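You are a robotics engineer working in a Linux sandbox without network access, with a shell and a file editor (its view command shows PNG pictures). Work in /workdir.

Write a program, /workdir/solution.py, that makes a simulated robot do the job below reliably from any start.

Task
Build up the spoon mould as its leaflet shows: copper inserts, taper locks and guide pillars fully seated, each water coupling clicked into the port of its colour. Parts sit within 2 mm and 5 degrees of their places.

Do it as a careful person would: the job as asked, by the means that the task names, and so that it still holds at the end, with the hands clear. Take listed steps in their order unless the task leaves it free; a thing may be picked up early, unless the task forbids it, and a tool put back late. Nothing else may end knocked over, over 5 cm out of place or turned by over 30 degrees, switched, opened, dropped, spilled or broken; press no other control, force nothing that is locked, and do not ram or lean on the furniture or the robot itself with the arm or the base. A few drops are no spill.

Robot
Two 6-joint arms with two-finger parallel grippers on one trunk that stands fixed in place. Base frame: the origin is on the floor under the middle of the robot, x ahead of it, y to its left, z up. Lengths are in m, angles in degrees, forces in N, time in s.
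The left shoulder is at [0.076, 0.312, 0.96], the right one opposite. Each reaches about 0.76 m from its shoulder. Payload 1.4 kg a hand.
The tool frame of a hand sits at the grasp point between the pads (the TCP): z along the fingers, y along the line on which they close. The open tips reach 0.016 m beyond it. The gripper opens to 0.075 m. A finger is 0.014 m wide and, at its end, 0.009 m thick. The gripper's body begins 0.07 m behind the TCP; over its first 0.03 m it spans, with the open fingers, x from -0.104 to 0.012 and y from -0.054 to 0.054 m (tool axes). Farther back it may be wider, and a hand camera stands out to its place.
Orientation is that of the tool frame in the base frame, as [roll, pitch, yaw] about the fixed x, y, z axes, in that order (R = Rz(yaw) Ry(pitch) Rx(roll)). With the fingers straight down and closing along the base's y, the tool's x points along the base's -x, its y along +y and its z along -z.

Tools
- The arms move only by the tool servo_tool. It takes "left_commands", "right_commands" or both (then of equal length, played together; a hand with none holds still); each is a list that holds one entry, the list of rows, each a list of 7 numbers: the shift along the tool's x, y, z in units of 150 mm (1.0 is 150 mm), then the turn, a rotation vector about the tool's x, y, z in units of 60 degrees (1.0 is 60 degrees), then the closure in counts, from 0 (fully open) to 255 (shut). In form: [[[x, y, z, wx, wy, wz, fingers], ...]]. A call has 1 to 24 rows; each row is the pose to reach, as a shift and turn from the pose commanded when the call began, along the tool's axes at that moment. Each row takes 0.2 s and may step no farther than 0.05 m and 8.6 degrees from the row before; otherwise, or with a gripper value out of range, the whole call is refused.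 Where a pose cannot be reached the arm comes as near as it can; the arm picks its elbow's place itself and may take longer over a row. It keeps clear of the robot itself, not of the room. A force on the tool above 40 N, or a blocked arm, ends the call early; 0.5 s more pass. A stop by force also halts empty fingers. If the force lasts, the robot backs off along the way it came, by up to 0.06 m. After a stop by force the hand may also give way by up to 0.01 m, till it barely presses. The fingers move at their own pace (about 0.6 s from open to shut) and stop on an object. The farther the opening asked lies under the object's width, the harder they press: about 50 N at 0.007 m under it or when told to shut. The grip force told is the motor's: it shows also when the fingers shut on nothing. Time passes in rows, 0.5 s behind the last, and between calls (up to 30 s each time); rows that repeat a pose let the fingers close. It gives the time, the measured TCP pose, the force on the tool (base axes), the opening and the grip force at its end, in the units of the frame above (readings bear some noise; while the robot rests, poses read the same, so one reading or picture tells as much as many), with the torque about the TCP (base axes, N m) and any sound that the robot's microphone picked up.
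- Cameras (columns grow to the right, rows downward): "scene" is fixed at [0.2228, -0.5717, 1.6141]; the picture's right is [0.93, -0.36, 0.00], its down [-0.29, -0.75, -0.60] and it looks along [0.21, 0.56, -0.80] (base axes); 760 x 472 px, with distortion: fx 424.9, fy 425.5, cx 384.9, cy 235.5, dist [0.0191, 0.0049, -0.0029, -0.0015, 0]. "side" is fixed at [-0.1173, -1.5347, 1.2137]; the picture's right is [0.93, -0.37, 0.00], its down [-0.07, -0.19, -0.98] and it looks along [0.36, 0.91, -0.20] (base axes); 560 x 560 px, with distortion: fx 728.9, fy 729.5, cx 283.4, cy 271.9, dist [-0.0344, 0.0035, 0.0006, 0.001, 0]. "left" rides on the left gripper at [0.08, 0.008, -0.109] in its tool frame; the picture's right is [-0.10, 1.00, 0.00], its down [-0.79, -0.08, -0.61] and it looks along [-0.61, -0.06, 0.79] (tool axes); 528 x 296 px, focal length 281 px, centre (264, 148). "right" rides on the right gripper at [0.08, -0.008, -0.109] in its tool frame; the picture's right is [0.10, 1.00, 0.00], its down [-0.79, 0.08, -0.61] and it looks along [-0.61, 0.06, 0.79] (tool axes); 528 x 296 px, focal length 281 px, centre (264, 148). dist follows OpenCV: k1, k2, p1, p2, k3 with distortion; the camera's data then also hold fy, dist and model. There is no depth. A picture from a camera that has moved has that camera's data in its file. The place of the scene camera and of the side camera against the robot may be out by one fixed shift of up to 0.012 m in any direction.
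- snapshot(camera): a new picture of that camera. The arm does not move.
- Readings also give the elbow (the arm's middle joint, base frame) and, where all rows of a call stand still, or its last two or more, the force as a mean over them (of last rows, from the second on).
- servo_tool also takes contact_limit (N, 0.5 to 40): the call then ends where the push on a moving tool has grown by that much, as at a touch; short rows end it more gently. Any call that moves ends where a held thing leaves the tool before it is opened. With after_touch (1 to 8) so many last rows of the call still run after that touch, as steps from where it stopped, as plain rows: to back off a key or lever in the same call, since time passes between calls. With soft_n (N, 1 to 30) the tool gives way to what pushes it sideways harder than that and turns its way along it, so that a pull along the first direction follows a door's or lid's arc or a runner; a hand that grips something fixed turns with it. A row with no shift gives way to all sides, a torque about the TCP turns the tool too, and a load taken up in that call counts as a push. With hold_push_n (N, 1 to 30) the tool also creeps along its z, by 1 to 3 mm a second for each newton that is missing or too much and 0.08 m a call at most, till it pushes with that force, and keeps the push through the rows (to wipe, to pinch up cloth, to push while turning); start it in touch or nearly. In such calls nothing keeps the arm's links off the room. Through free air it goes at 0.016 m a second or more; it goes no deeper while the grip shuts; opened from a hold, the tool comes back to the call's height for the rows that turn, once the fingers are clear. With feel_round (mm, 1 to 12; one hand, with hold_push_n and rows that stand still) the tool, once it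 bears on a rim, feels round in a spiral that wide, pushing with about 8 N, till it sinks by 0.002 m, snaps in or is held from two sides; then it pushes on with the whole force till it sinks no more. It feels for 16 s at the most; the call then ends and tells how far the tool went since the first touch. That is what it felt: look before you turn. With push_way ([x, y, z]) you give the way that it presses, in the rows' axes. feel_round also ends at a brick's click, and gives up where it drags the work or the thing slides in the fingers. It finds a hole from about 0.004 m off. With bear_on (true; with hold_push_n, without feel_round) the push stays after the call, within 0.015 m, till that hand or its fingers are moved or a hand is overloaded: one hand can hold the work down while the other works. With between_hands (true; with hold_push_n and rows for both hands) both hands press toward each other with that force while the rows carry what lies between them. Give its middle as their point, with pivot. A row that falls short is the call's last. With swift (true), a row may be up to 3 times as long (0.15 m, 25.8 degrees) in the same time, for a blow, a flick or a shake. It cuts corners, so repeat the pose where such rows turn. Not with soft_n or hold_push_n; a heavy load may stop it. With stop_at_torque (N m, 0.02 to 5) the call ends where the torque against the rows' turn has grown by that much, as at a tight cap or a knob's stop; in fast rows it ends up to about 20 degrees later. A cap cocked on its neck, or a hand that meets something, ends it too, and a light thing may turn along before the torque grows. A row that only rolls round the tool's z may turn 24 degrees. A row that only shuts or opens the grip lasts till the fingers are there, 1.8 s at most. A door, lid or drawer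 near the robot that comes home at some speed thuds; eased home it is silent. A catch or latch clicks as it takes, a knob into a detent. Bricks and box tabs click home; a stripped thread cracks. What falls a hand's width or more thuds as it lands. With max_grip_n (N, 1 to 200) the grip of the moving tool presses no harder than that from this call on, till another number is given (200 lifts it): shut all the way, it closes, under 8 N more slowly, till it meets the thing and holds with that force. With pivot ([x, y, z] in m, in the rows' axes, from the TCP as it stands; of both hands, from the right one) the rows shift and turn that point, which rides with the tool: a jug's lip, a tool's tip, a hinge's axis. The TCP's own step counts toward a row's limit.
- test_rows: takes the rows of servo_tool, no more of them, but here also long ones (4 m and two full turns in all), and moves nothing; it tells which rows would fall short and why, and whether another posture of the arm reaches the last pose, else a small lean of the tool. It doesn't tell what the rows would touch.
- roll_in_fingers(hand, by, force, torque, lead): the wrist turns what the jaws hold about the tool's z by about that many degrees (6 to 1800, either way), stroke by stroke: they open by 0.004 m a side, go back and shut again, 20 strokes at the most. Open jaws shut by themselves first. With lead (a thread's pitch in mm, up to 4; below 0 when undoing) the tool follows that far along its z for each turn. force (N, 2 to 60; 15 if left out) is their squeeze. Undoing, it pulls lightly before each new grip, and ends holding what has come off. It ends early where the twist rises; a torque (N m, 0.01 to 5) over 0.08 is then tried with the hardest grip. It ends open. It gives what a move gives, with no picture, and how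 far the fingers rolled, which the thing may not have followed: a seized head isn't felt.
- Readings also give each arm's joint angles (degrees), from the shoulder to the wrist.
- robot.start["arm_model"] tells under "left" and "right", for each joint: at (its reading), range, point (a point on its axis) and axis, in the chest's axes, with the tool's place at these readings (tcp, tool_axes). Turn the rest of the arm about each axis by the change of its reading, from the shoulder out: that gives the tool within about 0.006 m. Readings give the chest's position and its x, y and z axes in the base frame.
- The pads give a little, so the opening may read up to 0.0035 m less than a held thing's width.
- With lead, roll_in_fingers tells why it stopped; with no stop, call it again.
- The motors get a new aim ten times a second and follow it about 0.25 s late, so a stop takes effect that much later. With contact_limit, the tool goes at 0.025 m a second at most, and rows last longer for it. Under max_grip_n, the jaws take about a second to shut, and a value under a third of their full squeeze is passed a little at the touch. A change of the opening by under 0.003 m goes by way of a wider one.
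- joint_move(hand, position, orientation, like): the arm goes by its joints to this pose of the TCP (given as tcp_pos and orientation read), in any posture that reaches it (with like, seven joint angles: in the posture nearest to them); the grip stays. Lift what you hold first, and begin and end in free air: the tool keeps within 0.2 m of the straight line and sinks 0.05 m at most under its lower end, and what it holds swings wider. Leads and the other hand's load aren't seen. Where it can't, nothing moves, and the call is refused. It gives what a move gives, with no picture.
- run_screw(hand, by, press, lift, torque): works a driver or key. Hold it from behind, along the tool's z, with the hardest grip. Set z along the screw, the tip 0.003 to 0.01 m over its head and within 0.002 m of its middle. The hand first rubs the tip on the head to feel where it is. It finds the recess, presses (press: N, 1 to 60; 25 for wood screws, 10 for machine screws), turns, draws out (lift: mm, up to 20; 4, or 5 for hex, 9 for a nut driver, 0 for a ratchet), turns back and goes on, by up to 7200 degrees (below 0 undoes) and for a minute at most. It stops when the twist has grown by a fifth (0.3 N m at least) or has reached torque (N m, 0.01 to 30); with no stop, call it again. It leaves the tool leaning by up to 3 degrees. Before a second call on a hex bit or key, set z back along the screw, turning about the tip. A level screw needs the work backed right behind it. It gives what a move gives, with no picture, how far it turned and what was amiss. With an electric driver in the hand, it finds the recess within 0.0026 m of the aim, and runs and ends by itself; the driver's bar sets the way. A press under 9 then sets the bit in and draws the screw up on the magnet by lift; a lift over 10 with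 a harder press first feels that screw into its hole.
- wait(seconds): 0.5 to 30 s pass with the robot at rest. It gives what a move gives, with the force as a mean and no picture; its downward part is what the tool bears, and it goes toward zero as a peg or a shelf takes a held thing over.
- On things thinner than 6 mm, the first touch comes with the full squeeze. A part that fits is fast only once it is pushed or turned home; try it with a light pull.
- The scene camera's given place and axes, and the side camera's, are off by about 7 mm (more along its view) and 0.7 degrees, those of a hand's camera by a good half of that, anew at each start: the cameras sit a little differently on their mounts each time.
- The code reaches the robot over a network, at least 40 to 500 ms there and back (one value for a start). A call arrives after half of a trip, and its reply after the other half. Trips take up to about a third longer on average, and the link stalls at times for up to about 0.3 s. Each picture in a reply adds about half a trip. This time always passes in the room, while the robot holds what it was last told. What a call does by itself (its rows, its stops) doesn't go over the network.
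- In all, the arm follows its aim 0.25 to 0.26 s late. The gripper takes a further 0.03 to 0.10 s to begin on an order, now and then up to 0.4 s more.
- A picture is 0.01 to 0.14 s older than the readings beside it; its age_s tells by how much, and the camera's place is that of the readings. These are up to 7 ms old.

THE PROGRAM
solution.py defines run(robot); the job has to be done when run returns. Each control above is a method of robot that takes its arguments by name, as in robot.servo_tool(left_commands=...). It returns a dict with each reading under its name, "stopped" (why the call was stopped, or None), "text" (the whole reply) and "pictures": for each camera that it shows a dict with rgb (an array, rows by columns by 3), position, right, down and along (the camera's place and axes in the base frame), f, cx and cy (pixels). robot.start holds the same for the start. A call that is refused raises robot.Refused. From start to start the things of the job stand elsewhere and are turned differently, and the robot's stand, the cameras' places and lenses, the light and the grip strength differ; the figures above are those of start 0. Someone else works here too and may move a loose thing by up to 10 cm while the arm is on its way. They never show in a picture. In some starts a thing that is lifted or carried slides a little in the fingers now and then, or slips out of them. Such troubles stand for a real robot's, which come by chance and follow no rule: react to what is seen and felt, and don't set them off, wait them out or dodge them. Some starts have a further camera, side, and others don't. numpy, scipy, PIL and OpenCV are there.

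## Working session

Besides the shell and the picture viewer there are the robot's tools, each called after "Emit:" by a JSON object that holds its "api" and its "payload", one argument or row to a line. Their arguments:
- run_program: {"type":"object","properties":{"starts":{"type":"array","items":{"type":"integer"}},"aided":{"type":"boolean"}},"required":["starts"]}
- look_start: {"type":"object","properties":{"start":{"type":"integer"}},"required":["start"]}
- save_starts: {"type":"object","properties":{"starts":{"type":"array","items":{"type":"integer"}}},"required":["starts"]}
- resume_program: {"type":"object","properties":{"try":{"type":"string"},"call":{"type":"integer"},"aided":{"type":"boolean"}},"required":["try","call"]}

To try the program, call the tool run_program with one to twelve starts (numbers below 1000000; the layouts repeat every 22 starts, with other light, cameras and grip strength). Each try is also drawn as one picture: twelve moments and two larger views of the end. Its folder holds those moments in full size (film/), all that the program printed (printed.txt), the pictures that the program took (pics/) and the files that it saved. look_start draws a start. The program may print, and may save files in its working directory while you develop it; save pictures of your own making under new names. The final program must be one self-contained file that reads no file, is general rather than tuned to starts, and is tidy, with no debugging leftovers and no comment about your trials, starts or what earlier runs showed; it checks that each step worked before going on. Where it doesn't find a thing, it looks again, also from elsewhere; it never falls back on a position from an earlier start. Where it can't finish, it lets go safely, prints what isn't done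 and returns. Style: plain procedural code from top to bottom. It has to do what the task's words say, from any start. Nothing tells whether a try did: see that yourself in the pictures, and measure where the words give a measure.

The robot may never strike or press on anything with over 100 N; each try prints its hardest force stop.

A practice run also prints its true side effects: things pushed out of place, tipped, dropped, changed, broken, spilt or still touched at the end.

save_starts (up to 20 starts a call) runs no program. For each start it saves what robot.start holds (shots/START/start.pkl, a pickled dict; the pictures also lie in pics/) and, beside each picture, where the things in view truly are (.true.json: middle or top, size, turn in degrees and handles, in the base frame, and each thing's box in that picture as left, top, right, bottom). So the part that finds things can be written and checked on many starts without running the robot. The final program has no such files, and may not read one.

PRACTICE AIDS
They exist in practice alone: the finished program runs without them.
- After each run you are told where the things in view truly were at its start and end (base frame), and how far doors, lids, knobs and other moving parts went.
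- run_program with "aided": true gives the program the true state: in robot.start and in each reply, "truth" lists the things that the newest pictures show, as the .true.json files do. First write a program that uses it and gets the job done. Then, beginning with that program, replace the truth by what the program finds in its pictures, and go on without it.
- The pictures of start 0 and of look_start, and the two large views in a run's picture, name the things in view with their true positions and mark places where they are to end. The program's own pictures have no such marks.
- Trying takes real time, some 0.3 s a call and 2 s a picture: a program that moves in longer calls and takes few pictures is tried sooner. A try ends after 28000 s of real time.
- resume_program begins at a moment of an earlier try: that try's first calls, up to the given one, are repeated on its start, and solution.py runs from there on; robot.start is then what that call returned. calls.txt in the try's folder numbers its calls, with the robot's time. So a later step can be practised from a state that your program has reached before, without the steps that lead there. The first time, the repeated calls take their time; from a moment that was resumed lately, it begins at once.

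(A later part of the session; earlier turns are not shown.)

```bash
cd /workdir && cat src/9_work.py
```

```text
# ---------------------------------------------------------------- taking and seating a part

def see_held(arm, views):
    """Fits of the held part: as it sat in the fingers, and as it sits if it has slid."""
    part, hand = arm.held, tool_pose(arm)
    axes, pose = hand @ frame(p=GRIP_POINT), hand @ part.in_hand
    outline = open_outline(part.shape, pose, [block(np.eye(4), *box) for box in (PLATE, MANIFOLD)])
    moves = move_grid(axes, 0, 0, 0, span(0.002, 0.002), 0, span(0.002, 0.002))
    steady = search(views, outline, pose, moves, axes, [0.4, 0.4 * len(views) ** 2, 0.4, 0.0015, 0.001, 0.0015], 2)
    moves = move_grid(axes, 0, span(36, 4), 0, span(0.018, 0.002), 0, span(0.018, 0.002))
    slid = search(views, outline, pose, moves, axes, [1, 3, 1, 0.003, 0.001, 0.003], 3)
    note('   held', *[x for f in (steady, slid) for x in (round(f.share, 2), f.count, untwist(inverse(axes) @ f.pose @ inverse(pose) @ axes) * np.repeat([57.3, 1000], 3))]); mark(views, part, steady.pose) #DEV
    steady.slid, slid.slid = False, True
    return slid if slid.share > steady.share + 0.15 and slid.count > 0.6 * steady.count else steady


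def see_loose(part, views):
    """Correct a resting part's pose by new views of it. False if it is not there."""
    axes, outline = frame(p=apply(part.pose, heart(part.kind))), open_outline(part.shape, part.pose, scenery(part))
    tip, turns = 2 if part.fallen else 0.1, span(8, 4) if part.kind == 'insert' or part.fallen else 0
    spread = [tip, tip, 2, 0.0015, 0.0015, 0.0007 if views[0].placed else 0.0015]
    steady = fit(views, outline, part.pose, axes, spread, (6, 4, 3, 2, 2))
    moved = search(views, outline, part.pose, move_grid(axes, 0, 0, turns, span(0.006, 0.002), span(0.006, 0.002), 0), axes, spread, 3)
    found = moved if moved.share > max(0.7, steady.share + 0.15) and moved.count > 30 else steady
    shown = colours_at(views, apply(found.pose, part.shape.points * [0.7, 0.7, 1]), scenery(part))
    colour = (shown == COLOURS[part.kind][0]).sum() / max((shown != UNSEEN).sum(), 1)
    note('   loose', round(steady.share, 2), round(moved.share, 2), found.count, round(colour, 2), (found.pose - part.pose)[:3, 3] / MM, [bool(v.placed) for v in views]); mark(views, part, found.pose) #DEV
    there = found.share > 0.55 and found.count > 15 and (colour > 0.1 or COLOURS[part.kind][0] == STEEL)
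    part.pose = found.pose if there else part.pose
    return there


def see_in_place(part, place, views):
    """How far a part stands above its seat, or None if it is not seen in its place."""
    depth, seat = SEAT_DEPTH[part.kind], seat_pose(place)
    whole = open_outline(part.shape, seat, scenery(part))
    moves = move_grid(seat, 0, 0, 0, 0, 0, np.arange(-0.001, depth + 0.003, 0.001))
    tip = 1.5 if part.kind == 'insert' else 0.3
    found = search(views, lambda eye: whole(eye)[whole(eye)[:, 2] > depth / MM - 0.1], seat, moves, seat, [tip, tip, 0.3, 0.0003, 0.0003, 0.003], 3)
    rise = (apply(found.pose, part.shape.points) - apply(seat, part.shape.points))[:, 2].mean()
    note('   in place', round(found.share, 2), found.count, 'rise', round(rise / MM, 1), 'lean', round(lean(found.pose), 1), (found.pose - seat)[:2, 3] / MM, [bool(v.placed) for v in views]); mark(views, part, found.pose) #DEV
    if found.share < 0.6 or found.count < 15 or length((found.pose - seat)[:2, 3]) > 0.003:
        return None
    part.pose, part.fallen = found.pose, False
    return rise


def grip_pose(move):
    return skewed(move.part.pose @ move.hold, move.skew)


def opening_for(move):
    """How wide the fingers come to a part: with as much room to it as to what stands beside it."""
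    hand, things, least = grip_pose(move), scenery(move.part), move.width + abs(move.skew) / 4000
    widths = np.minimum(least + np.arange(0.020, 0.005, -0.002), 0.075)
    return max(widths, key=lambda width: min((width - least) / 2, clearance(apply(hand, fingers_at(width)), things, floor=-1)))


def standoff(arm, hand, part):
    """A pose of the open hand straight above its grip, clear of the part and of its neighbours."""
    points, things = hand_points(0.075 * (1 - arm.closure / 255)), scenery(part)
    least = max(0.035, apply(part.pose, part.shape.points)[:, 2].max() - apply(hand, fingers_at(0))[:, 2].min() + 0.012)
    for height in least + np.arange(4) * 0.01:
        above = shifted(hand, UP * height)
        if clearance(apply(above, points), things) > 0.01 or joints_for(arm, shifted(above, UP * 0.01)) is None:
            break
    return above


def close_in(arm, hand, above):
    """Line the open fingers up over a part, and sink them round it with every joint going on the way it came."""
    start, path = reach(arm, above), straight(arm, above, hand)
    sinking = np.sign(np.where(np.abs(path[-1] - start) > 0.2, path[-1] - start, start - arm.q) + 1e-9)
    way, bias = np.r_[sinking[0], 1, sinking[2:]], np.zeros(6)
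    back, rates = BACK_OFF + np.abs(path[0] - start) * 0.8, point_rates(arm, start, GRIP_POINT)
    for tolerance in np.linspace(1.2, 3, 5) * MM:
        follow(arm, [start + bias - way * back * share for share in (0.7, 1, 0.6, 0.3, 0)], learning=0)
        miss = rates @ (arm.q - start)
        note('   lined', miss / MM, arm.q - start, way) #DEV
        if length(miss * [1, 1, 0.7]) < tolerance:
            break
        bias -= 0.8 * np.linalg.pinv(rates) @ miss
    lead = arm.aim - start + drag(arm, sinking) - drag(arm, way)
    drive(arm, [q + lead for q in path + path[-1:]])
    note('   sunk', (apply(tool_pose(arm), GRIP_POINT) - apply(hand, GRIP_POINT)) / MM, arm.q - path[-1]) #DEV
    creep_down(arm, GRIP_POINT, apply(hand, GRIP_POINT)[2])
    miss = apply(tool_pose(arm), GRIP_POINT) - apply(hand, GRIP_POINT)
    note('   at grip', miss / MM) #DEV
    if length(miss) > 0.005:
        raise RuntimeError('the fingers did not get to the part')


def take(move):
    """Grip a part. False if it is not where it was."""
    arm, part, planned = move.arm, move.part, move.part.pose
    arm.closure = closure_for(opening_for(move))
    travel(arm, standoff(arm, grip_pose(move), part))
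    if not see_loose(part, [placed_view(arm, part)]) and not part.confirmed:
        lose(part)
        return False
    if length(apply(part.pose, heart(part.kind)) - apply(planned, heart(part.kind))) > 0.004:
        return False
    hand, pads = grip_pose(move), frame(p=GRIP_POINT)
    part.takes, part.confirmed = part.takes + 1, False
    S.failures.append(hand)
    close_in(arm, hand, standoff(arm, hand, part))
    error = untwist(inverse(pads) @ inverse(tool_pose(arm)) @ hand @ pads)
    set_grip(arm, 0)
    note('   shut', arm.width) #DEV
    if not 0.6 * move.width < arm.width < move.width + 0.003 + abs(move.skew) / 4000:
        raise RuntimeError('the fingers did not close on the part')
    S.failures.pop()
    part.in_hand = pads @ twist(error * [0, 1, 0, 1, 0, 1]) @ inverse(pads) @ inverse(move.hold)
    arm.held, part.width = part, arm.width
    return True


def rise(arm, height):
    follow(arm, straight(arm, tool_pose(arm), shifted(tool_pose(arm), UP * height), 0.02))


def hover(arm, hand, point, height):
    """Bring a point of the hand this far above where it is to go, last by the shoulder alone."""
    q = reach(arm, hand)
    lift = np.array([0, 1, 0, 0, 0, 0]) / point_rates(arm, q, point)[2, 1]
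    high = tool_pose(arm, q + lift * (height + 0.03))
    travel(arm, high)
    q = reach(arm, high)
    follow(arm, [q - lift * drop for drop in (0.012, 0.022, 0.03)])


def lower(arm, point, target):
    """Aim a point of the hand with the wrist, and let the shoulder lower it onto the target."""
    drop, start = settle(arm, point, target)[1] - arm.q[1], arm.q.copy()
    follow(arm, [start + [0, x, 0, 0, 0, 0] for x in (0.3 * drop, 0.6 * drop, drop, drop + 0.4, drop + 0.8)], learning=0)


def push(arm, hand, point, forces):
    """Go straight to a pose and push a point of the hand down with one force after another, stirring a little.

    Yields how far the point is still above where it should be.
    """
    path = straight(arm, tool_pose(arm), hand, 0.005)
    follow(arm, path, learning=0)
    base = arm.aim
    for force in forces:
        force = min(force, most_push(arm, path[-1], point))
        aim = base + give(arm, path[-1], force, point) - give(arm, path[-1])
        stir = [aim + [0, 0, 0, a, b, 0] for a, b in ((0, 2), (2, 0), (0, -2), (-2, 0), (0, 0), (0, 0))]
        drive(arm, [(arm.aim + aim) / 2] + stir)
        short = apply(tool_pose(arm), point) - apply(hand, point)
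        note(f'   push {force}', short / MM, S.log[-1][4]) #DEV
        yield short[2] + 0.0004 * force


def relax(arm):
    drive(arm, [(arm.aim + arm.q) / 2, arm.q])


def let_go(arm):
    """Open the fingers, draw back and return a view of the part."""
    part = arm.held
    relax(arm)
    arm.held, part.in_hand = None, None
    set_grip(arm, min(0.075, part.width + 0.011))
    follow(arm, straight(arm, tool_pose(arm), standoff(arm, tool_pose(arm), part)))
    return placed_view(arm, part)


def helper_view(arm, target):
    """A view of the held part from the side, by the other hand's camera."""
    helper, hand = other_arm(arm), tool_pose(arm)
    helper.closure = 0
    M = viewpoint(helper, target, 0.32, 30, heading=bearing(hand[:3, 2] - hand[:3, 0]) + arm.side * 75)
    if M is None:
        return []
    travel(helper, M)
    view = placed_view(helper)
    park(helper)
    return [view] if view.placed else []


def bring(move, helped):
    """Carry the part over its goal and see how it sits in the fingers. False if that calls for a new plan."""
    arm, part, planned = move.arm, move.part, move.part.in_hand
    hover(arm, move.goal @ inverse(planned), planned[:3, 3], 0.02 if part.kind == 'insert' else 0.015)
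    views = [placed_view(arm)]
    note('   hover', (part.pose - move.goal)[:3, 3] / MM, bool(views[0].placed), untwist(inverse(tool_pose(arm)) @ inverse(arm.fix) @ tool_pose(arm)) * np.repeat([57.3, 1000], 3)) #DEV
    found = see_held(arm, views)
    if helped or found.slid or found.share < 0.55:
        found = see_held(arm, views + helper_view(arm, move.goal[:3, 3] + UP * 0.02))
    part.doubts = part.doubts + 1 if found.share < 0.45 else 0
    if part.doubts:
        return part.doubts > 1
    part.pose, part.in_hand = found.pose, inverse(tool_pose(arm)) @ found.pose
    change = untwist(inverse(planned) @ part.in_hand)
    return length(change[:2]) < math.radians(3.5) and length(change[3:]) < 0.006


def set_down(move):
    """Put the held part on the table and let go."""
    arm, part = move.arm, move.part
    follow(arm, straight(arm, tool_pose(arm), shifted(move.goal, -UP * 0.003) @ inverse(part.in_hand), 0.005), learning=0)
    note('   down', (tool_pose(arm) @ part.in_hand - move.goal)[:3, 3] / MM, lean(tool_pose(arm) @ part.in_hand), lean(move.goal)) #DEV
    creep_down(arm, part.in_hand[:3, 3], move.goal[2, 3])
    note('   down', (tool_pose(arm) @ part.in_hand - move.goal)[:3, 3] / MM) #DEV
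    move.goal[:2, 3] = (tool_pose(arm) @ part.in_hand)[:2, 3]
    part.pose, part.fallen = move.goal, lean(move.goal) > 20
    part.takes -= 1
    if not see_loose(part, [let_go(arm)]):
        lose(part)


def free_depth(move):
    """How deep the hand can take the part into its place before it meets something."""
    part, things = move.part, scenery(move.part)
    for depth in np.arange(SEAT_DEPTH[part.kind], move.depth, -0.001):
        hand = shifted(move.goal, -UP * depth) @ inverse(part.in_hand)
        if clearance(apply(hand, fingers_at(part.width + 0.011)), things) > 0.001 and clearance(apply(hand, BODY_POINTS * MM), things) > 0.005:
            return depth
    return move.depth


def seat(move):
    """Put the held part into its place and let go. False if it missed the opening and is still in the fingers."""
    arm, part, place = move.arm, move.part, move.place
    foot, depth = part.in_hand[:3, 3], free_depth(move)
    aside = [(0, 0), (0, 0), (2, 0), (-2, 0), (0, 2), (0, -2)][place.misses % 6]
    S.settles = [] #DEV
    lower(arm, foot, (place.mouth + [*aside, 0]) * MM)
    note('   settle', S.settles, 'down', apply(tool_pose(arm), foot) / MM - place.mouth, 'lean', round(lean(tool_pose(arm) @ part.in_hand), 1), 'depth', round(depth / MM)) #DEV
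    first = min(depth, 0.008)
    S.heard = ''
    entered = any(short < max(first - 0.0035, 0.0015) for short in push(arm, shifted(move.goal, -UP * first) @ inverse(part.in_hand), foot, (2, 5, 9)))
    if not entered:
        place.misses += 1
        rise(arm, 0.03)
        return False
    if depth > first + 0.001:
        coupling = part.kind in COUPLINGS
        forces = (8, 13, 19, 26) if coupling else (3, 7)
        for short in push(arm, shifted(move.goal, -UP * depth) @ inverse(part.in_hand), foot, forces):
            if 'snap' in S.heard if coupling else short < 0.0015:
                break
    relax(arm)
    if depth > 0.004 and 'snap' not in S.heard:
        view = placed_view(arm)
        found = see_held(arm, [view])
        note('   inside', found.pose[:3, 3] / MM - place.mouth, bool(view.placed)) #DEV
        if view.placed and found.share > 0.55 and found.pose[2, 3] > move.goal[2, 3] - 0.001:
            place.misses += 1
            rise(arm, 0.03)
            return False
    part.pose = shifted(move.goal, -UP * depth)
    check_seat(part, place, let_go(arm))
    return True


def check_seat(part, place, view):
    """See whether a part is home, and press it home if it is not."""
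    coupling = part.kind in COUPLINGS
    for force in (10, 18, 28, 0):
        views = [view] if view and view.placed else []
        level = views and abs(bearing([length((view.pose - part.pose)[:2, 3]), view.pose[2, 3] - 0.02])) < 38
        height = see_in_place(part, place, views) if level else None
        for swing in (-20, 30):
            if height is None or height > 0.0012:
                views += look_at(place.mouth * MM + UP * 0.01, 0.2, 28, [swing], part)
                height = see_in_place(part, place, views) if views else None
        if height is None:
            lose(part)
            return
        silent = coupling and 'snap' not in S.heard
        if silent and force == 10:
            check_ends(part)
        if part.fallen:
            return
        if height < 0.0015 and not (silent and force):
            part.seated, place.part = True, part
            return
        view = press(part, force) if force else None


def press(part, force):
    """Press on a part's top with the shut fingertips. Returns a view of it afterwards, or None if it is out of reach."""
    top, field = apply(part.pose, UP * part.shape.height), distance_field(bodies(part), S.field)
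    tip = np.array([0.005, 0.0, 0.016])
    tilts, headings = (x.ravel() for x in np.meshgrid(range(0, 66, 5), range(0, 360, 15)))
    hands = np.array([frame(hand_axes(heading, tilt), top) @ frame(p=-tip) for tilt, heading in zip(tilts, headings)])
    costs = np.array([strain(arm, shifted(hands, -UP * 0.004), 0, field) + np.abs(tilts - 15) / 20 for arm in S.arms])
    if costs.min() == math.inf:
        return None
    arm, hand = S.arms[costs.min(1).argmin()], hands[costs.min(0).argmin()]
    arm.closure = 255
    hover(arm, hand, tip, 0.015)
    placed_view(arm, part)
    lower(arm, tip, top)
    list(push(arm, shifted(hand, -UP * 0.004), tip, (force / 2, force)))
    relax(arm)
    rise(arm, 0.02)
    arm.closure = closure_for(0.05)
    follow(arm, straight(arm, tool_pose(arm), standoff(arm, hand, part)))
    return placed_view(arm, part)


def recover():
    """After a stop or a slip: bring the aims back to the arms, open empty hands and lift them clear."""
    for arm in S.arms:
        if arm.aim is None:
            read(S.robot.wait(seconds=1))
            joint_move(arm, np.clip(arm.reading, JOINT_LOW, JOINT_HIGH))
        if arm.held is not None and not holding(arm):
            arm.held.pose = tool_pose(arm) @ arm.held.in_hand
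            lose(arm.held)
            arm.held = None
        if arm.held is None and tool_pose(arm)[2, 3] < 0.1:
            set_grip(arm, min(0.075, arm.width + 0.012))
        if tool_pose(arm)[2, 3] < 0.1:
            rise(arm, 0.04)


def carry_out(move):
    arm, part = move.arm, move.part
    note('MOVE', part.kind, part.pose[:2, 3] / MM, '->', move.goal[:2, 3] / MM, arm.name, round(move.cost, 1), move.note) #DEV
    if (arm.held or take(move)) and bring(move, move.place is not None and move.place.misses > 0):
        seat(move) if move.place else set_down(move)


def held_parts():
    return [arm.held for arm in S.arms if arm.held]


def attempt(step, *arguments):
    """Do a step, after getting clear if the last one went wrong. Returns what it returns, or None if it goes wrong."""
    try:
        if S.trouble:
            recover()
        S.trouble = False
        return step(*arguments)
    except (RuntimeError, S.robot.Refused) as trouble:
        print('Trying again:', trouble)
        S.trouble = True
        return None


def recover_parts(place):
    """Find the parts that are lost; one that was last at the mouth of the place may have gone in."""
    for part in lost_parts():
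        if part.kind == place.kind and part.last_spot is not None and length((part.last_spot - place.mouth * MM)[:2]) < 0.02:
            part.pose = mouth_pose(place)
            check_seat(part, place, None)
    if lost_parts():
        search_table([])


def work_on(place):
    """One step towards filling a place. True if it is filled or nothing is left to try."""
    if any(part.doubts == 1 for part in held_parts()):
        empty_hands()
    if not held_parts():
        recover_parts(place)
    move = None if place.part else choose_move(place)
    if move is not None:
        carry_out(move)
    return move is None or place.part is not None


def put_aside(part):
    """One step towards setting a part down on the free table. False if there is no way."""
    move = best_move(part, None, field_without(part), 2 if part.in_hand is not None else stops_for(part))
    if move.cost < math.inf:
        carry_out(move)
    return move.cost < math.inf


def empty_hands():
    """One step towards setting a held part down. True once the hands are empty."""
    for part in held_parts():
        put_aside(part)
    return not held_parts()


def free_up(part):
    """One step towards getting a part out before the others shut it in. True if that needs no more."""
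    if lost_parts() and not held_parts():
        search_table([])
    return part.pose is None or not (part.in_hand is not None or shut_in(part)) or not put_aside(part)


def repeat(step, times, *arguments):
    return any(attempt(step, *arguments) for _ in range(times))


def fill(place):
    repeat(work_on, 16, place)
    repeat(empty_hands, 4)


def inspect():
    """Look the mould over from both sides, and see to any part that is not home."""
    views = [view for y in (0.07, -0.07) for view in look_at(np.array([0, y, 0.01]), 0.26, 30, (-25, 25))]
    for place in [place for place in S.places if place.part]:
        part = place.part
        height = see_in_place(part, place, views)
        if height is None or height > 0.0015:
            part.seated, place.part, S.heard = False, None, 'snap'
            check_seat(part, place, None)
    return True


def clear_hands():
    for arm in S.arms:
        park(arm)
    return True


def begin(robot):
    S.robot, S.places, S.arms = robot, new_places(), [new_arm('left', 1), new_arm('right', -1)]
    S.parts = [Record(kind=place.kind, shape=SHAPES[place.kind], pose=None, in_hand=None, width=0.0, fallen=False, seated=False,
                      takes=0, doubts=0, confirmed=False, last_spot=None) for place in S.places]
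    S.heard, S.trouble, S.failures, S.caution = '', False, [], 0.045
    S.leaflet = frame(rot_y(LEAFLET_LEAN), (0.125, -0.04, TABLE))
    S.log, S.views, S.settles, S.clock = [], [], [], 0 #DEV
    read(robot.start)


def get_ready():
    mould = locate_mould()
    if mould is None:
        return False
    S.base = inverse(frame(rot_z(bearing(mould[:3, 0])), [*mould[:2, 3], PLATE_HEIGHT]))
    for arm in S.arms:
        calibrate(arm)
        joint_move(arm, rest_joints(arm))
    views = survey(S.arms[0]) + survey(S.arms[1])
    S.leaflet = find_leaflet(views)
    S.field = distance_field(fixtures())
    note('leaflet', S.log[-1][1:], 'mould', mould[:3, 3], [len(a.sights) for a in S.arms]) #DEV
    surveyed() #DEV
    search_table(views)
    S.caution = 0.03
    return True


def run(robot):
    begin(robot)
    if not get_ready():
        print('Not done: the mould was not found.')
        return
    for part in S.parts:
        repeat(free_up, 5, part)
        repeat(empty_hands, 4)
    for _ in range(2):
        for place in S.places:
            if place.part is None:
                fill(place)
        repeat(inspect, 2)
        if all(place.part for place in S.places):
            break
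    repeat(clear_hands, 3)
    empty = [place.kind for place in S.places if place.part is None]
    print('Not done: ' + ', '.join(empty) if empty else 'The mould is built up.')
```

```bash
cd /workdir && cat src/9_zdev.py ld.py lg.sh t40.py
```

```text
import pickle,glob,json,sys,time,os,traceback
np.set_printoptions(precision=1,suppress=True,linewidth=190,legacy='1.25')
T0=time.time()
import resource
def note(*a): print(*a) if a[0].startswith(' ') else print(*a,f'[t={S.clock:.0f} real={time.time()-T0:.0f} cpu={time.process_time():.0f} m={resource.getrusage(0).ru_maxrss//1024} v={len(S.views)}]')
def mark(views,part,pose):
    for v in views: v.marks=edge_pixels(v,part.shape.outline,pose)[1]
def keep(view):
    S.views.append(view)
    if len(S.views)>50:
        v=S.views[-36];v.image=v.ridges=v.labels=None
        if len(S.views)==51:
            for v in S.views[:16]: v.image=v.ridges=v.labels=None
    if time.process_time()>500 or S.clock>2200: raise TimeoutError('dev limit')
def surveyed():
    dump('S0.pkl')
    if os.path.exists('/workdir/survey_only'): raise TimeoutError('survey only')
def dump(name='S.pkl'):
    vs=[Record(**{k:x for k,x in vars(v).items() if k not in('image','ridges','labels')}) for v in S.views]
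    for p in S.parts: p.shape=None
    pickle.dump({**{k:x for k,x in vars(S).items() if k not in('robot','field')},'views':vs},open(name,'wb'))
    for p in S.parts: p.shape=SHAPES[p.kind]
def revive(v):
    v.image=cv2.GaussianBlur(np.sqrt(v.rgb.astype(np.float32)*255),(0,0),.6);v.ridges=edge_field(v.image,.8,1.3)
    if getattr(getattr(v,'arm',None),'table',None) is not None: label(v)
def restore(f,live=True):
    for k,x in pickle.load(open(f,'rb')).items(): setattr(S,k,x)
    for p in S.parts: p.shape=SHAPES[p.kind]
    for v in S.views if live else []: revive(v)
KIND={'cavity insert':'insert','guide pillar':'pillar','thick guide pillar':'thick','taper lock':'lock','blue water coupling':'blue','red water coupling':'red'}
def true_mould():
    M=inverse(S.base)
    if abs(bearing(M[:3,0]))>20: return frame(rot_z(-45),[.443,-.159,.78])
    return frame(None,[round((M[0,3]-.025)/.05)*.05+.025,round(M[1,3]/.05)*.05,.78])
def true_parts(n):
    th={};B=inverse(true_mould())
    for f in glob.glob(f'/workdir/shots/{n%22}/pics/*.true.json'):
        for t in json.load(open(f))['things']:
            if t['name'] in KIND: th[tuple(t['centre'])]=t
    return [Record(kind=KIND[t['name']],shape=SHAPES[KIND[t['name']]],seated=False,in_hand=None,takes=0,last_spot=None,fallen=bool(t['tilt']),tilt=t['tilt'],pose=B@frame(rot_z(t['yaw']),np.array(t['centre'])-[0,0,t['size'][2]/2])) for k,t in sorted(th.items())]
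def said(reply):
    S.clock=reply['time_s']
    extra=[l for l in reply['text'].split('\n') if l and not l.startswith(('time_s','left_','right_','chest')) and 'joints allow' not in l and 'stops so far' not in l[:20] or 'stopped in' in l]
    if extra: print('   SAID',reply['time_s'],' | '.join(extra)[:300])
_run=run;_fill=fill
def fill(place):
    if place is S.places[0]: dump('S1.pkl')
    _fill(place)
def run(robot):
    import contextlib
    with open('log.txt','w',buffering=1) as f,contextlib.redirect_stdout(f):
        try:
            if os.path.exists('/workdir/exp.py'): S.robot=robot;exec(open('/workdir/exp.py').read(),globals())
            else: _run(robot)
        except TimeoutError as e: print(e)
        except Exception: traceback.print_exc(file=f)
        finally: note('END');dump()
    L=open('log.txt').read().split('\n');print('\n'.join([l[:150] for l in L if l.startswith('Trying')][:4]+[l[:200] for l in L[-3:]]))
from core import *
import core
import pickle,glob,json,sys,time
np.set_printoptions(precision=2,suppress=True,linewidth=190)
def load(d):
    if isinstance(d,int): d=sorted(glob.glob(f'runs/0*_start{d}/S.pkl'))[0][:-6]
    elif '/' not in d: d=sorted(glob.glob('runs/'+d.replace(':','_start')+('' if ':' in d else '*')))[0]
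    core.restore(d+'/S.pkl');return S
def pic(v,sc=1,marks=(),dim=True,crop=None):
    im=v.rgb.copy()
    if dim: im[v.free==0]=im[v.free==0]*[.6,.4,.6]
    if crop is not None:
        c,w,h=crop;o=np.round(np.array(c)-np.array([w,h])/2/sc)
        im=cv2.warpAffine(im,np.array([[sc,0,-o[0]*sc+sc/2-.5],[0,sc,-o[1]*sc+sc/2-.5]]),(w,h),flags=cv2.INTER_CUBIC)
    else: im=cv2.resize(im,None,fx=sc,fy=sc,interpolation=cv2.INTER_CUBIC);o=0
    for U,col in marks:
        for u in U:
            if np.abs(u).max()<3000: cv2.circle(im,tuple(np.round(((u-o+.5)*sc-.5)*16).astype(int).tolist()),12,col,-1,cv2.LINE_AA,4)
    return np.ascontiguousarray((im[::-1,::-1] if getattr(v,'arm',None) else im)[:,:,::-1])
def sheet(ims,cols,out='v/a.png'):
    h=max(i.shape[0] for i in ims);w=max(i.shape[1] for i in ims);ims=[cv2.copyMakeBorder(i,0,h-i.shape[0],0,w-i.shape[1],0) for i in ims]
    while len(ims)%cols: ims.append(ims[0]*0)
    cv2.imwrite(out,np.vstack([np.hstack(ims[k:k+cols]) for k in range(0,len(ims),cols)]))
def text(im,t): cv2.putText(im,str(t),(3,14),0,.5,(0,255,255),1);return im
HAVE=[0,1,2,3,5,7,10,11,14,15,18]
def old(n):
    s=pickle.load(open(sorted(glob.glob(f'runs/0*_start{n}/S.pkl'))[0],'rb'))
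    S.base=s['first_base'];S.places=new_places();S.log=[];S.arms=s['arms'];S.views=s['views'][1:];S.parts=[]
    for v in S.views: v.image=cv2.GaussianBlur(np.sqrt(v.rgb.astype(np.float32)*255),(0,0),.6);v.ridges=edge_field(v.image,.8,1.3)
    return true_parts(n)
def rd(d): return sorted(glob.glob('runs/'+d.replace(':','_start')))[0]
def resurvey(d,quiet=False):
    core.restore(rd(d)+'/S0.pkl',False)
    S.views=S.views[:15];S.log=[];S.places=new_places();S.caution=.03
    S.parts=[Record(kind=p.kind,shape=SHAPES[p.kind],pose=None,in_hand=None,width=0.,fallen=False,seated=False,takes=0,last_spot=None,failed=[]) for p in S.places]
    S.leaflet=frame(rot_y(LEAFLET_LEAN),(0.125,-0.04,TABLE))
    for a in S.arms:
        q=a.q;a.__dict__.update(vars(new_arm(a.name,a.side)));calibrate(a);a.q=rest_joints(a);own=[];m=False
        for v in [v for v in S.views if v.arm is a]:
            revive(v);v.free[3:-3,3:-3]=1;own.append(v);m=m or measure_mount(a,own);learn_from(v,(8,) if len(a.sights)<2 else (0,8))
        for v in own:
            if not v.placed: learn_from(v,(0,3))
        a.table=table_colour(own)
        for v in own: label(v)
    S.leaflet=find_leaflet(S.views);S.field=distance_field(fixtures())
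    if not quiet: print(d,' '.join(f'{l[1][0]}{l[2]}:{l[3]:.2f}' for l in S.log if l[0]=='sight'),S.log[-1][1:])
    return S.views
SURV={0:'018:110',1:'017:1',2:'017:2',3:'018:113',4:'019:114',5:'018:115',6:'019:116',7:'018:117',8:'018:118',9:'017:9',10:'018:120',11:'019:121',12:'019:122',13:'018:123',14:'018:124',15:'020:15',16:'020:16',17:'020:17',18:'020:18',19:'020:19',20:'020:20',21:'020:21'}
FALL={(7,'blue'):(104,60,-.025),(7,'pillar'):(178,94,-.030),(11,'blue'):(21,90,-.0305),(13,'blue'):(17,90,-.0305)}
def world(n):
    core.restore(f'v/surv{n}.pkl',False);S.views=[];S.log=[];S.places=new_places();S.failures=[]
    B=S.base
    if n==11: S.base=inverse(frame(None,[.525,0,.78]))
    T=true_parts(n);S.base=B;S.parts=[]
    for place in S.places:
        p=next(p for p in T if p.kind==place.kind);T=[o for o in T if o is not p];S.parts.append(p);p.failed=[];p.width=0
        if p.tilt:
            c=apply(p.pose,[0,0,.011 if p.kind=='blue' else .01]);b=FALL[n,p.kind]
            R=rot_z(b[0])@rot_y(b[1]);p.pose=frame(R,np.r_[c[:2],b[2]]-R[:,2]*p.shape.height/2)
    for a in S.arms: a.q=rest_joints(a);a.held=None;a.fix=np.eye(4)
    S.field=distance_field(fixtures())
#!/bin/bash
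# lg.sh RUN:START [grep -v pattern]
grep -v "${2:-push\|at grip\|shut\|hover\|settle\|SAID\|inside\|loose\|held\|in place\|lined\|sunk\|down}" runs/${1/:/_start}/log.txt | sed 's/real=[0-9]* //; s/ m=[0-9]*//; s/  */ /g' | cut -c1-${W:-140}
from ld import *
def show(m,k):
    hand=grip_pose(m);T=scenery(m.part);fc=clearance(apply(hand,fingers_at(min(.075,m.width+.01))),T,floor=-1);bc=clearance(apply(hand,BODY_POINTS*MM),T)
    out.append(f'{k}{m.part.kind[0]}{m.arm.name[0].upper()}{m.cost:.0f}'+('>' if m.place is None else '')+(f'{(m.part.pose[:2,3]*1000).round().astype(int)}'+str(m.note).replace(' ','')+f'f{fc*1000:.0f}b{bc*1000:.0f}' if m.cost>8 or fc<.004 else ''))
    m.part.pose=m.goal;m.part.fallen=lean(m.goal)>20
for n in eval(sys.argv[1]):
    world(n);t=time.process_time();out=[]
    for p in loose_parts():
        if shut_in(p): show(best_move(p,None,field_without(p),stops_for(p)),'EARLY:')
    out.append(f'({time.process_time()-t:.0f}s)')
    for place in S.places:
        for k in range(5):
            m=choose_move(place)
            if m is None:
                p=next(p for p in S.parts if p.kind==place.kind and not p.seated)
                out.append(f'{place.kind}:NONE{(p.pose[:2,3]*1000).round().astype(int)}');p.pose=seat_pose(place);p.seated=True;place.part=p;break
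            show(m,'')
            if m.place: m.part.pose=seat_pose(place);m.part.seated=True;place.part=m.part;break
    print(n,f'{time.process_time()-t:.0f}s',*out,flush=True)
```

```bash
cd /workdir && ls -la runs/026_start150 runs/026_start148; W=230 ./lg.sh 026:150 "push\|at grip\|shut\|hover\|inside\|loose\|held\|in place\|stock\|gap" | head -120
```

```text
runs/026_start148:
total 11000
drwxr-xr-x  2 agent agent    4096 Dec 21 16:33 .
drwxr-xr-x 70 agent agent    4096 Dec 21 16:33 ..
-rw-r--r--  1 agent agent 9415048 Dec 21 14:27 S0.pkl
-rw-r--r--  1 agent agent   16690 Jan  1  1970 calls.txt
-rw-r--r--  1 agent agent 1676056 Jan  1  1970 film.png
-rw-r--r--  1 agent agent   27397 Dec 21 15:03 log.txt
-rw-r--r--  1 agent agent     250 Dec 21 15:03 printed.txt
-rw-r--r--  1 agent agent  103581 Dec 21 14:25 solution.py

runs/026_start150:
total 21280
drwxr-xr-x  2 agent agent     4096 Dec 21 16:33 .
drwxr-xr-x 70 agent agent     4096 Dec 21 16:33 ..
-rw-r--r--  1 agent agent  9415048 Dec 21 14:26 S0.pkl
-rw-r--r--  1 agent agent 10690915 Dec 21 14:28 S1.pkl
-rw-r--r--  1 agent agent    26407 Jan  1  1970 calls.txt
-rw-r--r--  1 agent agent  1480813 Jan  1  1970 film.png
-rw-r--r--  1 agent agent    48787 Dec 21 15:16 log.txt
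-rw-r--r--  1 agent agent      456 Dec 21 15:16 printed.txt
-rw-r--r--  1 agent agent   103581 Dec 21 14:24 solution.py
leaflet (array([1. , 0.1, 0. ]), 173) mould [0.6 0.1 0.8] [8, 7] [t=65 cpu=24 v=15]
MOVE insert [-154.6 -134.2] -> [31. 47.] left 1.4 (0, (-90, 25.0, 24.3), 0, 0.0, 1.4) [t=94 cpu=51 v=17]
 lined [ 2.9 -1. 3.3] [-0.1 -0.3 -0.2 -0.2 0.1 -0. ] [ 1. 1. 1. -1. -1. -1.]
 lined [0.6 0.7 1.8] [-0.1 -0.3 0.1 0.1 0. -0.2] [ 1. 1. 1. -1. -1. -1.]
 sunk [-0. 0.8 0.4] [-0.1 -0.1 0.1 0.2 -0.1 -0.2]
 settle [5.4, 1.8, 0.7] down [ 0.5 0.2 -2.4] lean 1.0 depth 6
MOVE insert [-165.3 -204.5] -> [ 31. -47.] left 1.8 (0, (90, 40.0, 24.3), 0, 0.0, 1.8) [t=141 cpu=56 v=22]
 lined [-1.9 -0.1 -1.1] [ 0.1 0. 0.1 0. -0.1 0.1] [-1. 1. 1. -1. 1. 1.]
 lined [-0. -1. 1.1] [ 0.1 0.1 -0.5 0.5 -0. -0. ] [-1. 1. 1. -1. 1. 1.]
 sunk [ 1.8 -1.1 0.5] [-0. 0.4 -1. 0.8 0.2 0. ]
 settle [4.2, 2.4, 0.8, 0.4] down [-0.6 -0. -2.2] lean 0.9 depth 6
MOVE insert [-90.7 230.3] -> [-31. 47.] left 0.5 (0, (0, -15.0, 24.3), 0, 0.3, 0.2) [t=175 cpu=59 v=26]
 lined [11. -0.2 -4.9] [-0. -0.2 0.4 -3. 0.1 -0.1] [ 1. 1. 1. -1. -1. -1.]
 lined [3.8 1. 0.3] [-0.1 -1.5 2.2 -2.3 0.1 -0.1] [ 1. 1. 1. -1. -1. -1.]
 lined [ 8.8 -0.4 -5.1] [-0.1 -0.4 0.8 -2.9 -0.2 -0.1] [ 1. 1. 1. -1. -1. -1.]
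 lined [ 1.7 -1.5 1.8] [ 0.1 -1.8 2.6 -2.1 -0.1 -0. ] [ 1. 1. 1. -1. -1. -1.]
 lined [ 0.4 -0.3 -5.1] [ 0. -0.8 2.4 -2.3 -0.1 -0.1] [ 1. 1. 1. -1. -1. -1.]
 sunk [-19.6 0.4 10.2] [ 0.1 -1.6 2.7 2.9 -0.1 -0.1]
Trying again: the fingers did not get to the part
MOVE insert [-154.8 -56. ] -> [-31. 47.] left 1.2 (0, (-90, 15.0, 24.3), 0, 0.2, 1.0) [t=193 cpu=61 v=27]
 lined [ 2.9 -0.6 3.9] [-0.2 -0.2 -0.6 0.3 -0.1 -0.2] [ 1. 1. 1. -1. 1. 1.]
 lined [ 0.5 1.3 -0.4] [-0.1 0.2 -0.3 0.4 0. -0.1] [ 1. 1. 1. -1. 1. 1.]
 sunk [ 0.6 1.3 -0.4] [-0.2 0.2 -0.4 0.4 0. -0.1]
 settle [0.7, 3.2, 1.7, 0.7] down [ 0.2 0.2 -0.8] lean 0.4 depth 5
MOVE insert [-90.2 230. ] -> [-31. -47.] left 1.4 (0, (0, 35.0, 24.3), 0, 0.0, 0.4) [t=241 cpu=67 v=32]
 lined [ 1.9 -1.4 1.7] [ 0.1 -0.2 0.2 -0.7 -0.2 0.2] [-1. 1. 1. -1. -1. -1.]
 lined [-0.7 0.6 -0.3] [-0.1 -0. 0.1 0. -0.1 -0.2] [-1. 1. 1. -1. -1. -1.]
 sunk [-0.3 1. -0.9] [-0.2 0.2 -0.1 0.2 -0.1 -0.3]
 settle [2.2, 2.1, 2.9, 1.2, 0.3] down [-0.7 0.5 -7.5] lean 0.3 depth 13
MOVE lock [-78.1 293.3] -> [72. 0.] left 1.3 (0, (0, 40.0, 18.5), 0, 0.0, 1.3) [t=278 cpu=71 v=36]
 lined [-0.4 -0. 0.8] [-0.1 -0.2 0.2 -0. -0.2 0.1] [-1. 1. 1. -1. -1. -1.]
 sunk [-0.9 0.6 -1.4] [-0.1 0.2 -0.2 0.4 -0.2 -0.2]
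 settle [1.2, 2.1, 2.6, 2.1, 0.1] down [-0.4 0.1 -1. ] lean 0.4 depth 10
MOVE lock [216.6 252. ] -> [-72. -0.] left 9.8 (0, (0, 60.0, 31), 0, 8.8, 1.0) [t=318 cpu=75 v=40]
 SAID 324.5 stopped in row 19 (left hand): the force on the tool passed its limit at 40 N (the readings are from after the stop); the commanded pose is now the measured one
Trying again: the left arm was stopped: stopped in row 19 (left hand): the force on the tool passed its limit at 40 N (the readings are from after the stop); the commanded pose is now the measured one
MOVE lock [216.6 252. ] -> [-72. -0.] left 9.8 (0, (0, 60.0, 31), 0, 8.8, 1.0) [t=328 cpu=77 v=40]
 lined [5.5 4.2 2. ] [-0.3 0.8 -0.7 -1.7 -0.2 -0.2] [ 1. 1. -1. -1. 1. -1.]
 lined [ 0.2 2. -5.4] [-0.2 1.2 -1.3 0.5 -0.3 0.4] [ 1. 1. -1. -1. 1. -1.]
 lined [-4.4 1.2 -2.9] [-0.2 -0. -0.3 1.9 -0.5 0.3] [ 1. 1. -1. -1. 1. -1.]
 lined [-0.8 -2.2 10.8] [ 0.1 -1.2 0.1 1.2 -0.4 0.4] [ 1. 1. -1. -1. 1. -1.]
 lined [-1.7 -2.7 -3.7] [ 0.3 0.3 -0.2 0.7 0.2 0.1] [ 1. 1. -1. -1. 1. -1.]
 sunk [ 2.6 -2.1 8.9] [ 0.2 -0.7 -0.1 0. 0.2 -0. ]
Trying again: the fingers did not get to the part
MOVE lock [219.5 252. ] -> [-72. 0.] left 14.5 (0, (0, 57.5, 23), 0, 12.5, 0.9) [t=345 cpu=82 v=41]
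 SAID 351.7 stopped in row 10 (left hand): the force on the tool passed its limit at 40 N (the readings are from after the stop); the commanded pose is now the measured one
Trying again: the left arm was stopped: stopped in row 10 (left hand): the force on the tool passed its limit at 40 N (the readings are from after the stop); the commanded pose is now the measured one
MOVE lock [219.5 252. ] -> [-72. 0.] left 14.5 (0, (0, 57.5, 23), 0, 12.5, 0.9) [t=352 cpu=86 v=41]
 SAID 358.9 stopped in row 4 (left hand): the force on the tool passed its limit at 40 N (the readings are from after the stop); the commanded pose is now the measured one
Trying again: the left arm was stopped: stopped in row 4 (left hand): the force on the tool passed its limit at 40 N (the readings are from after the stop); the commanded pose is now the measured one
MOVE lock [219.5 252. ] -> [-72. 0.] left 14.5 (0, (0, 57.5, 23), 0, 12.5, 0.9) [t=364 cpu=90 v=41]
 SAID 369.0 stopped in row 6 (left hand): the force on the tool passed its limit at 40 N (the readings are from after the stop); the commanded pose is now the measured one
Trying again: the left arm was stopped: stopped in row 6 (left hand): the force on the tool passed its limit at 40 N (the readings are from after the stop); the commanded pose is now the measured one
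MOVE lock [219.5 252. ] -> [-72. 0.] left 14.5 (0, (0, 57.5, 23), 0, 12.5, 0.9) [t=374 cpu=93 v=41]
 SAID 381.1 stopped in row 16 (left hand): the force on the tool passed its limit at 40 N (the readings are from after the stop); the commanded pose is now the measured one
Trying again: the left arm was stopped: stopped in row 16 (left hand): the force on the tool passed its limit at 40 N (the readings are from after the stop); the commanded pose is now the measured one
MOVE lock [219.5 252. ] -> [-72. 0.] left 14.5 (0, (0, 57.5, 23), 0, 12.5, 0.9) [t=386 cpu=97 v=41]
 SAID 391.4 stopped in row 6 (left hand): the force on the tool passed its limit at 40 N (the readings are from after the stop); the commanded pose is now the measured one
Trying again: the left arm was stopped: stopped in row 6 (left hand): the force on the tool passed its limit at 40 N (the readings are from after the stop); the commanded pose is now the measured one
MOVE lock [219.5 252. ] -> [-72. 0.] left 14.5 (0, (0, 57.5, 23), 0, 12.5, 0.9) [t=396 cpu=101 v=41]
 SAID 403.1 stopped in row 15 (left hand): the force on the tool passed its limit at 40 N (the readings are from after the stop); the commanded pose is now the measured one
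Trying again: the left arm was stopped: stopped in row 15 (left hand): the force on the tool passed its limit at 40 N (the readings are from after the stop); the commanded pose is now the measured one
 SAID 408.1 stopped in row 4 (left hand): the force on the tool passed its limit at 40 N (the readings are from after the stop); the commanded pose is now the measured one
Trying again: the left arm was stopped: stopped in row 4 (left hand): the force on the tool passed its limit at 40 N (the readings are from after the stop); the commanded pose is now the measured one
 SAID 412.7 stopped in row 4 (left hand): the force on the tool passed its limit at 40 N (the readings are from after the stop); the commanded pose is now the measured one
Trying again: the left arm was stopped: stopped in row 4 (left hand): the force on the tool passed its limit at 40 N (the readings are from after the stop); the commanded pose is now the measured one
MOVE lock [219.5 252. ] -> [-72. 0.] left 14.5 (0, (0, 57.5, 23), 0, 12.5, 0.9) [t=417 cpu=105 v=41]
 SAID 423.9 stopped in row 9 (left hand): the force on the tool passed its limit at 40 N (the readings are from after the stop); the commanded pose is now the measured one
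Trying again: the left arm was stopped: stopped in row 9 (left hand): the force on the tool passed its limit at 40 N (the readings are from after the stop); the commanded pose is now the measured one
MOVE lock [219.5 252. ] -> [-72. 0.] left 14.5 (0, (0, 57.5, 23), 0, 12.5, 0.9) [t=428 cpu=110 v=41]
MOVE lock [214.6 251.7] -> [-72. 0.] left 12.3 (0, (0, 57.5, 23), 0, 10.3, 0.9) [t=444 cpu=115 v=44]
 lined [-18.3 1.3 -37.8] [-0.5 -2.2 10.1 -3.4 -1.1 0.6] [ 1. 1. -1. -1. 1. -1.]
 lined [-2.3 1.8 -3.4] [-0.3 -2.8 6.8 -4.6 -0.5 0.7] [ 1. 1. -1. -1. 1. -1.]
 lined [-0.5 -2. -8.2] [ 0.1 -1.9 6.3 -5.4 -0.1 0.9] [ 1. 1. -1. -1. 1. -1.]
 lined [-2.1 -0.3 -6.2] [-0.1 -2.7 7.3 -5.3 -0.4 0.6] [ 1. 1. -1. -1. 1. -1.]
 lined [-0.2 2.3 -5.2] [-0.3 -2.3 6.6 -5.5 -0.4 0.6] [ 1. 1. -1. -1. 1. -1.]
 sunk [-5.1 1.5 -5.6] [-0.3 -3. 7.8 -5.1 -0.4 0.5]
Trying again: the fingers did not get to the part
MOVE lock [217.9 251.9] -> [-72. -0.] left 17.3 (0, (0, 60.0, 31), 0, 14.3, 1.0) [t=467 cpu=120 v=45]
 lined [-20. 4. -45.8] [-0.6 0.4 6. -1.2 -0.9 0.5] [ 1. 1. -1. -1. 1. -1.]
 lined [-5.8 0.8 -7.8] [-0.3 -1.8 5.3 -3.2 -0.7 0.5] [ 1. 1. -1. -1. 1. -1.]
 lined [-0.4 -2.1 -2.8] [ 0.1 -1.4 4.5 -4.4 -0.2 0.7] [ 1. 1. -1. -1. 1. -1.]
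 lined [-1.1 -1.7 -0.2] [ 0. -1.9 4.8 -4.1 -0.4 0.5] [ 1. 1. -1. -1. 1. -1.]
 sunk [-2. -1.5 -4.1] [ 0. -0.9 3.4 -3.1 -0.4 0.4]
Trying again: the fingers did not close on the part
MOVE lock [219. 252.6] -> [-72. 0.] left 20.9 (0, (0, 57.5, 23), 0, 16.9, 0.9) [t=486 cpu=124 v=46]
MOVE red [-98.4 131.6] -> [ 24. 147.8] left 2.4 (0, (0, 25.0, 29), 0, 2.2, 0.2) [t=511 cpu=158 v=53]
 lined [-18.4 1.4 -13.9] [-0.4 1.5 0.2 3. -2.1 0.1] [ 1. 1. 1. -1. 1. -1.]
 lined [-6.5 1. -6. ] [-0.6 1.1 -0.7 1.9 -1.7 0.1] [ 1. 1. 1. -1. 1. -1.]
 lined [3.6 1.3 1.4] [-1.1 0.8 -1.7 1.5 -2. -0.2] [ 1. 1. 1. -1. 1. -1.]
 lined [-0.9 -1. -1.1] [-0.6 0.8 -1.1 1.4 -1.8 0.1] [ 1. 1. 1. -1. 1. -1.]
 sunk [-3.5 -1.8 -1. ] [-0.4 0.4 -0.6 1.3 -1.7 0. ]
 settle [12.1, 10.1, 5.3, 4.7, 4.4, 4.3, 4.1, 3.9, 3.6, 3.5, 3.3] down [-1.1 -5.3 -0.1] lean 4.6 depth 14
 settle [11.2, 7.5, 7.0, 2.3, 1.4, 1.3, 1.2, 1.1] down [-2.4 0.3 -8.3] lean 2.3 depth 14
 SAID 621.4 heard: snap
MOVE blue [-166.5 234.4] -> [-24. 147.8] left 1.7 (0, (0, 0.0, 23.5), 0, 0.0, 1.7) [t=626 cpu=163 v=58]
 lined [-16.4 3.5 -11.2] [-0.6 1.9 0.5 1.8 0.1 -1.1] [ 1. 1. 1. -1. 1. 1.]
 lined [-2.1 2.2 -2.1] [-0.6 1.3 -1.2 1.5 -0.5 -1.3] [ 1. 1. 1. -1. 1. 1.]
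 lined [-1. -1.7 -0.4] [-0. 0.9 -1.1 1.3 -0.7 -0.8] [ 1. 1. 1. -1. 1. 1.]
 sunk [-4.6 -2.6 -2.2] [ 0.1 0.8 -0.3 0.9 -0.7 -0.6]
Trying again: the fingers did not get to the part
MOVE blue [-164.9 235.2] -> [-24. 147.8] left 2.7 (0, (0, 0.0, 23.5), 0, 0.0, 1.7) [t=642 cpu=165 v=59]
 lined [-13.7 2.6 -9.2] [-0.6 1.3 0.4 1.9 -1.2 -1.1] [ 1. 1. 1. -1. 1. 1.]
 lined [-2.5 0.4 -3.4] [-0.7 1.1 -0.9 1.5 -1.2 -1.2] [ 1. 1. 1. -1. 1. 1.]
 lined [-0.1 -0.1 1.7] [-0.6 0.4 -1.3 2. -1.2 -1.2] [ 1. 1. 1. -1. 1. 1.]
 sunk [-3.6 -0.9 -0.2] [-0.4 0.2 -0.5 1.6 -1.2 -1. ]
 settle [3.0, 3.3, 5.5, 4.1, 3.7, 3.7, 3.3, 3.3, 2.9, 2.9, 2.5] down [-1. -3.7 -0.9] lean 2.1 depth 14
 settle [9.6, 15.1, 14.1, 14.0, 12.7, 12.6, 11.6, 10.5, 4.6, 4.0, 4.2] down [-5.4 -3.1 -0.3] lean 2.7 depth 14
 settle [7.4, 8.4, 8.8, 8.6, 8.8, 8.8, 9.2, 9.0, 8.6, 8.9, 9.0] down [-5.9 4. 0.8] lean 3.9 depth 14
 settle [5.7, 5.6, 5.4, 5.8, 5.5, 5.8, 5.6, 5.8, 5.7, 6.3, 6.4] down [-8.6 1.6 -0.2] lean 3.5 depth 14
 settle [5.5, 6.3, 5.7, 4.9, 3.4, 3.1, 3.9, 3.1, 4.2, 3.2, 3.2] down [-2.4 3.8 0.4] lean 3.0 depth 14
 settle [9.9, 9.9, 9.5, 9.9, 9.4, 9.2, 9.5, 9.2, 9.0, 9.4, 9.2] down [-8.8 1.1 -0.1] lean 3.3 depth 14
 settle [2.5, 7.8, 2.4, 3.0, 3.1, 3.2, 2.5, 2.3, 2.2, 2.3, 2.2] down [ 0.2 1.5 -7.2] lean 2.3 depth 14
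 SAID 937.9 heard: snap
MOVE pillar [115.6 -42.9] -> [ 66. 102.] left 3.6 (0, (0, 50.0, 64), 0, 2.8, 0.8) [t=947 cpu=184 v=75]
 lined [-10.3 1.1 -14.5] [ 0. -1.5 5.2 -2.1 -0.5 2.4] [-1. 1. 1. -1. 1. -1.]
 lined [-0.7 0.1 0.9] [-0.3 -1.9 4.1 -3.3 -0.6 2.1] [-1. 1. 1. -1. 1. -1.]
 sunk [-2.5 2.3 0.3] [-0.3 -2.4 5.6 -4.3 -0.3 2.1]
 settle [2.2, 9.8, 3.4, 2.0, 1.2, 2.5, 3.9, 4.7, 5.0, 5.4, 5.9] down [ 4. -2.3 -3.5] lean 9.1 depth 26
 settle [9.6, 1.8, 6.2, 2.1, 2.2, 2.4, 1.6, 1.5, 1.0] down [-0.7 -0.6 -3.1] lean 1.1 depth 26
```

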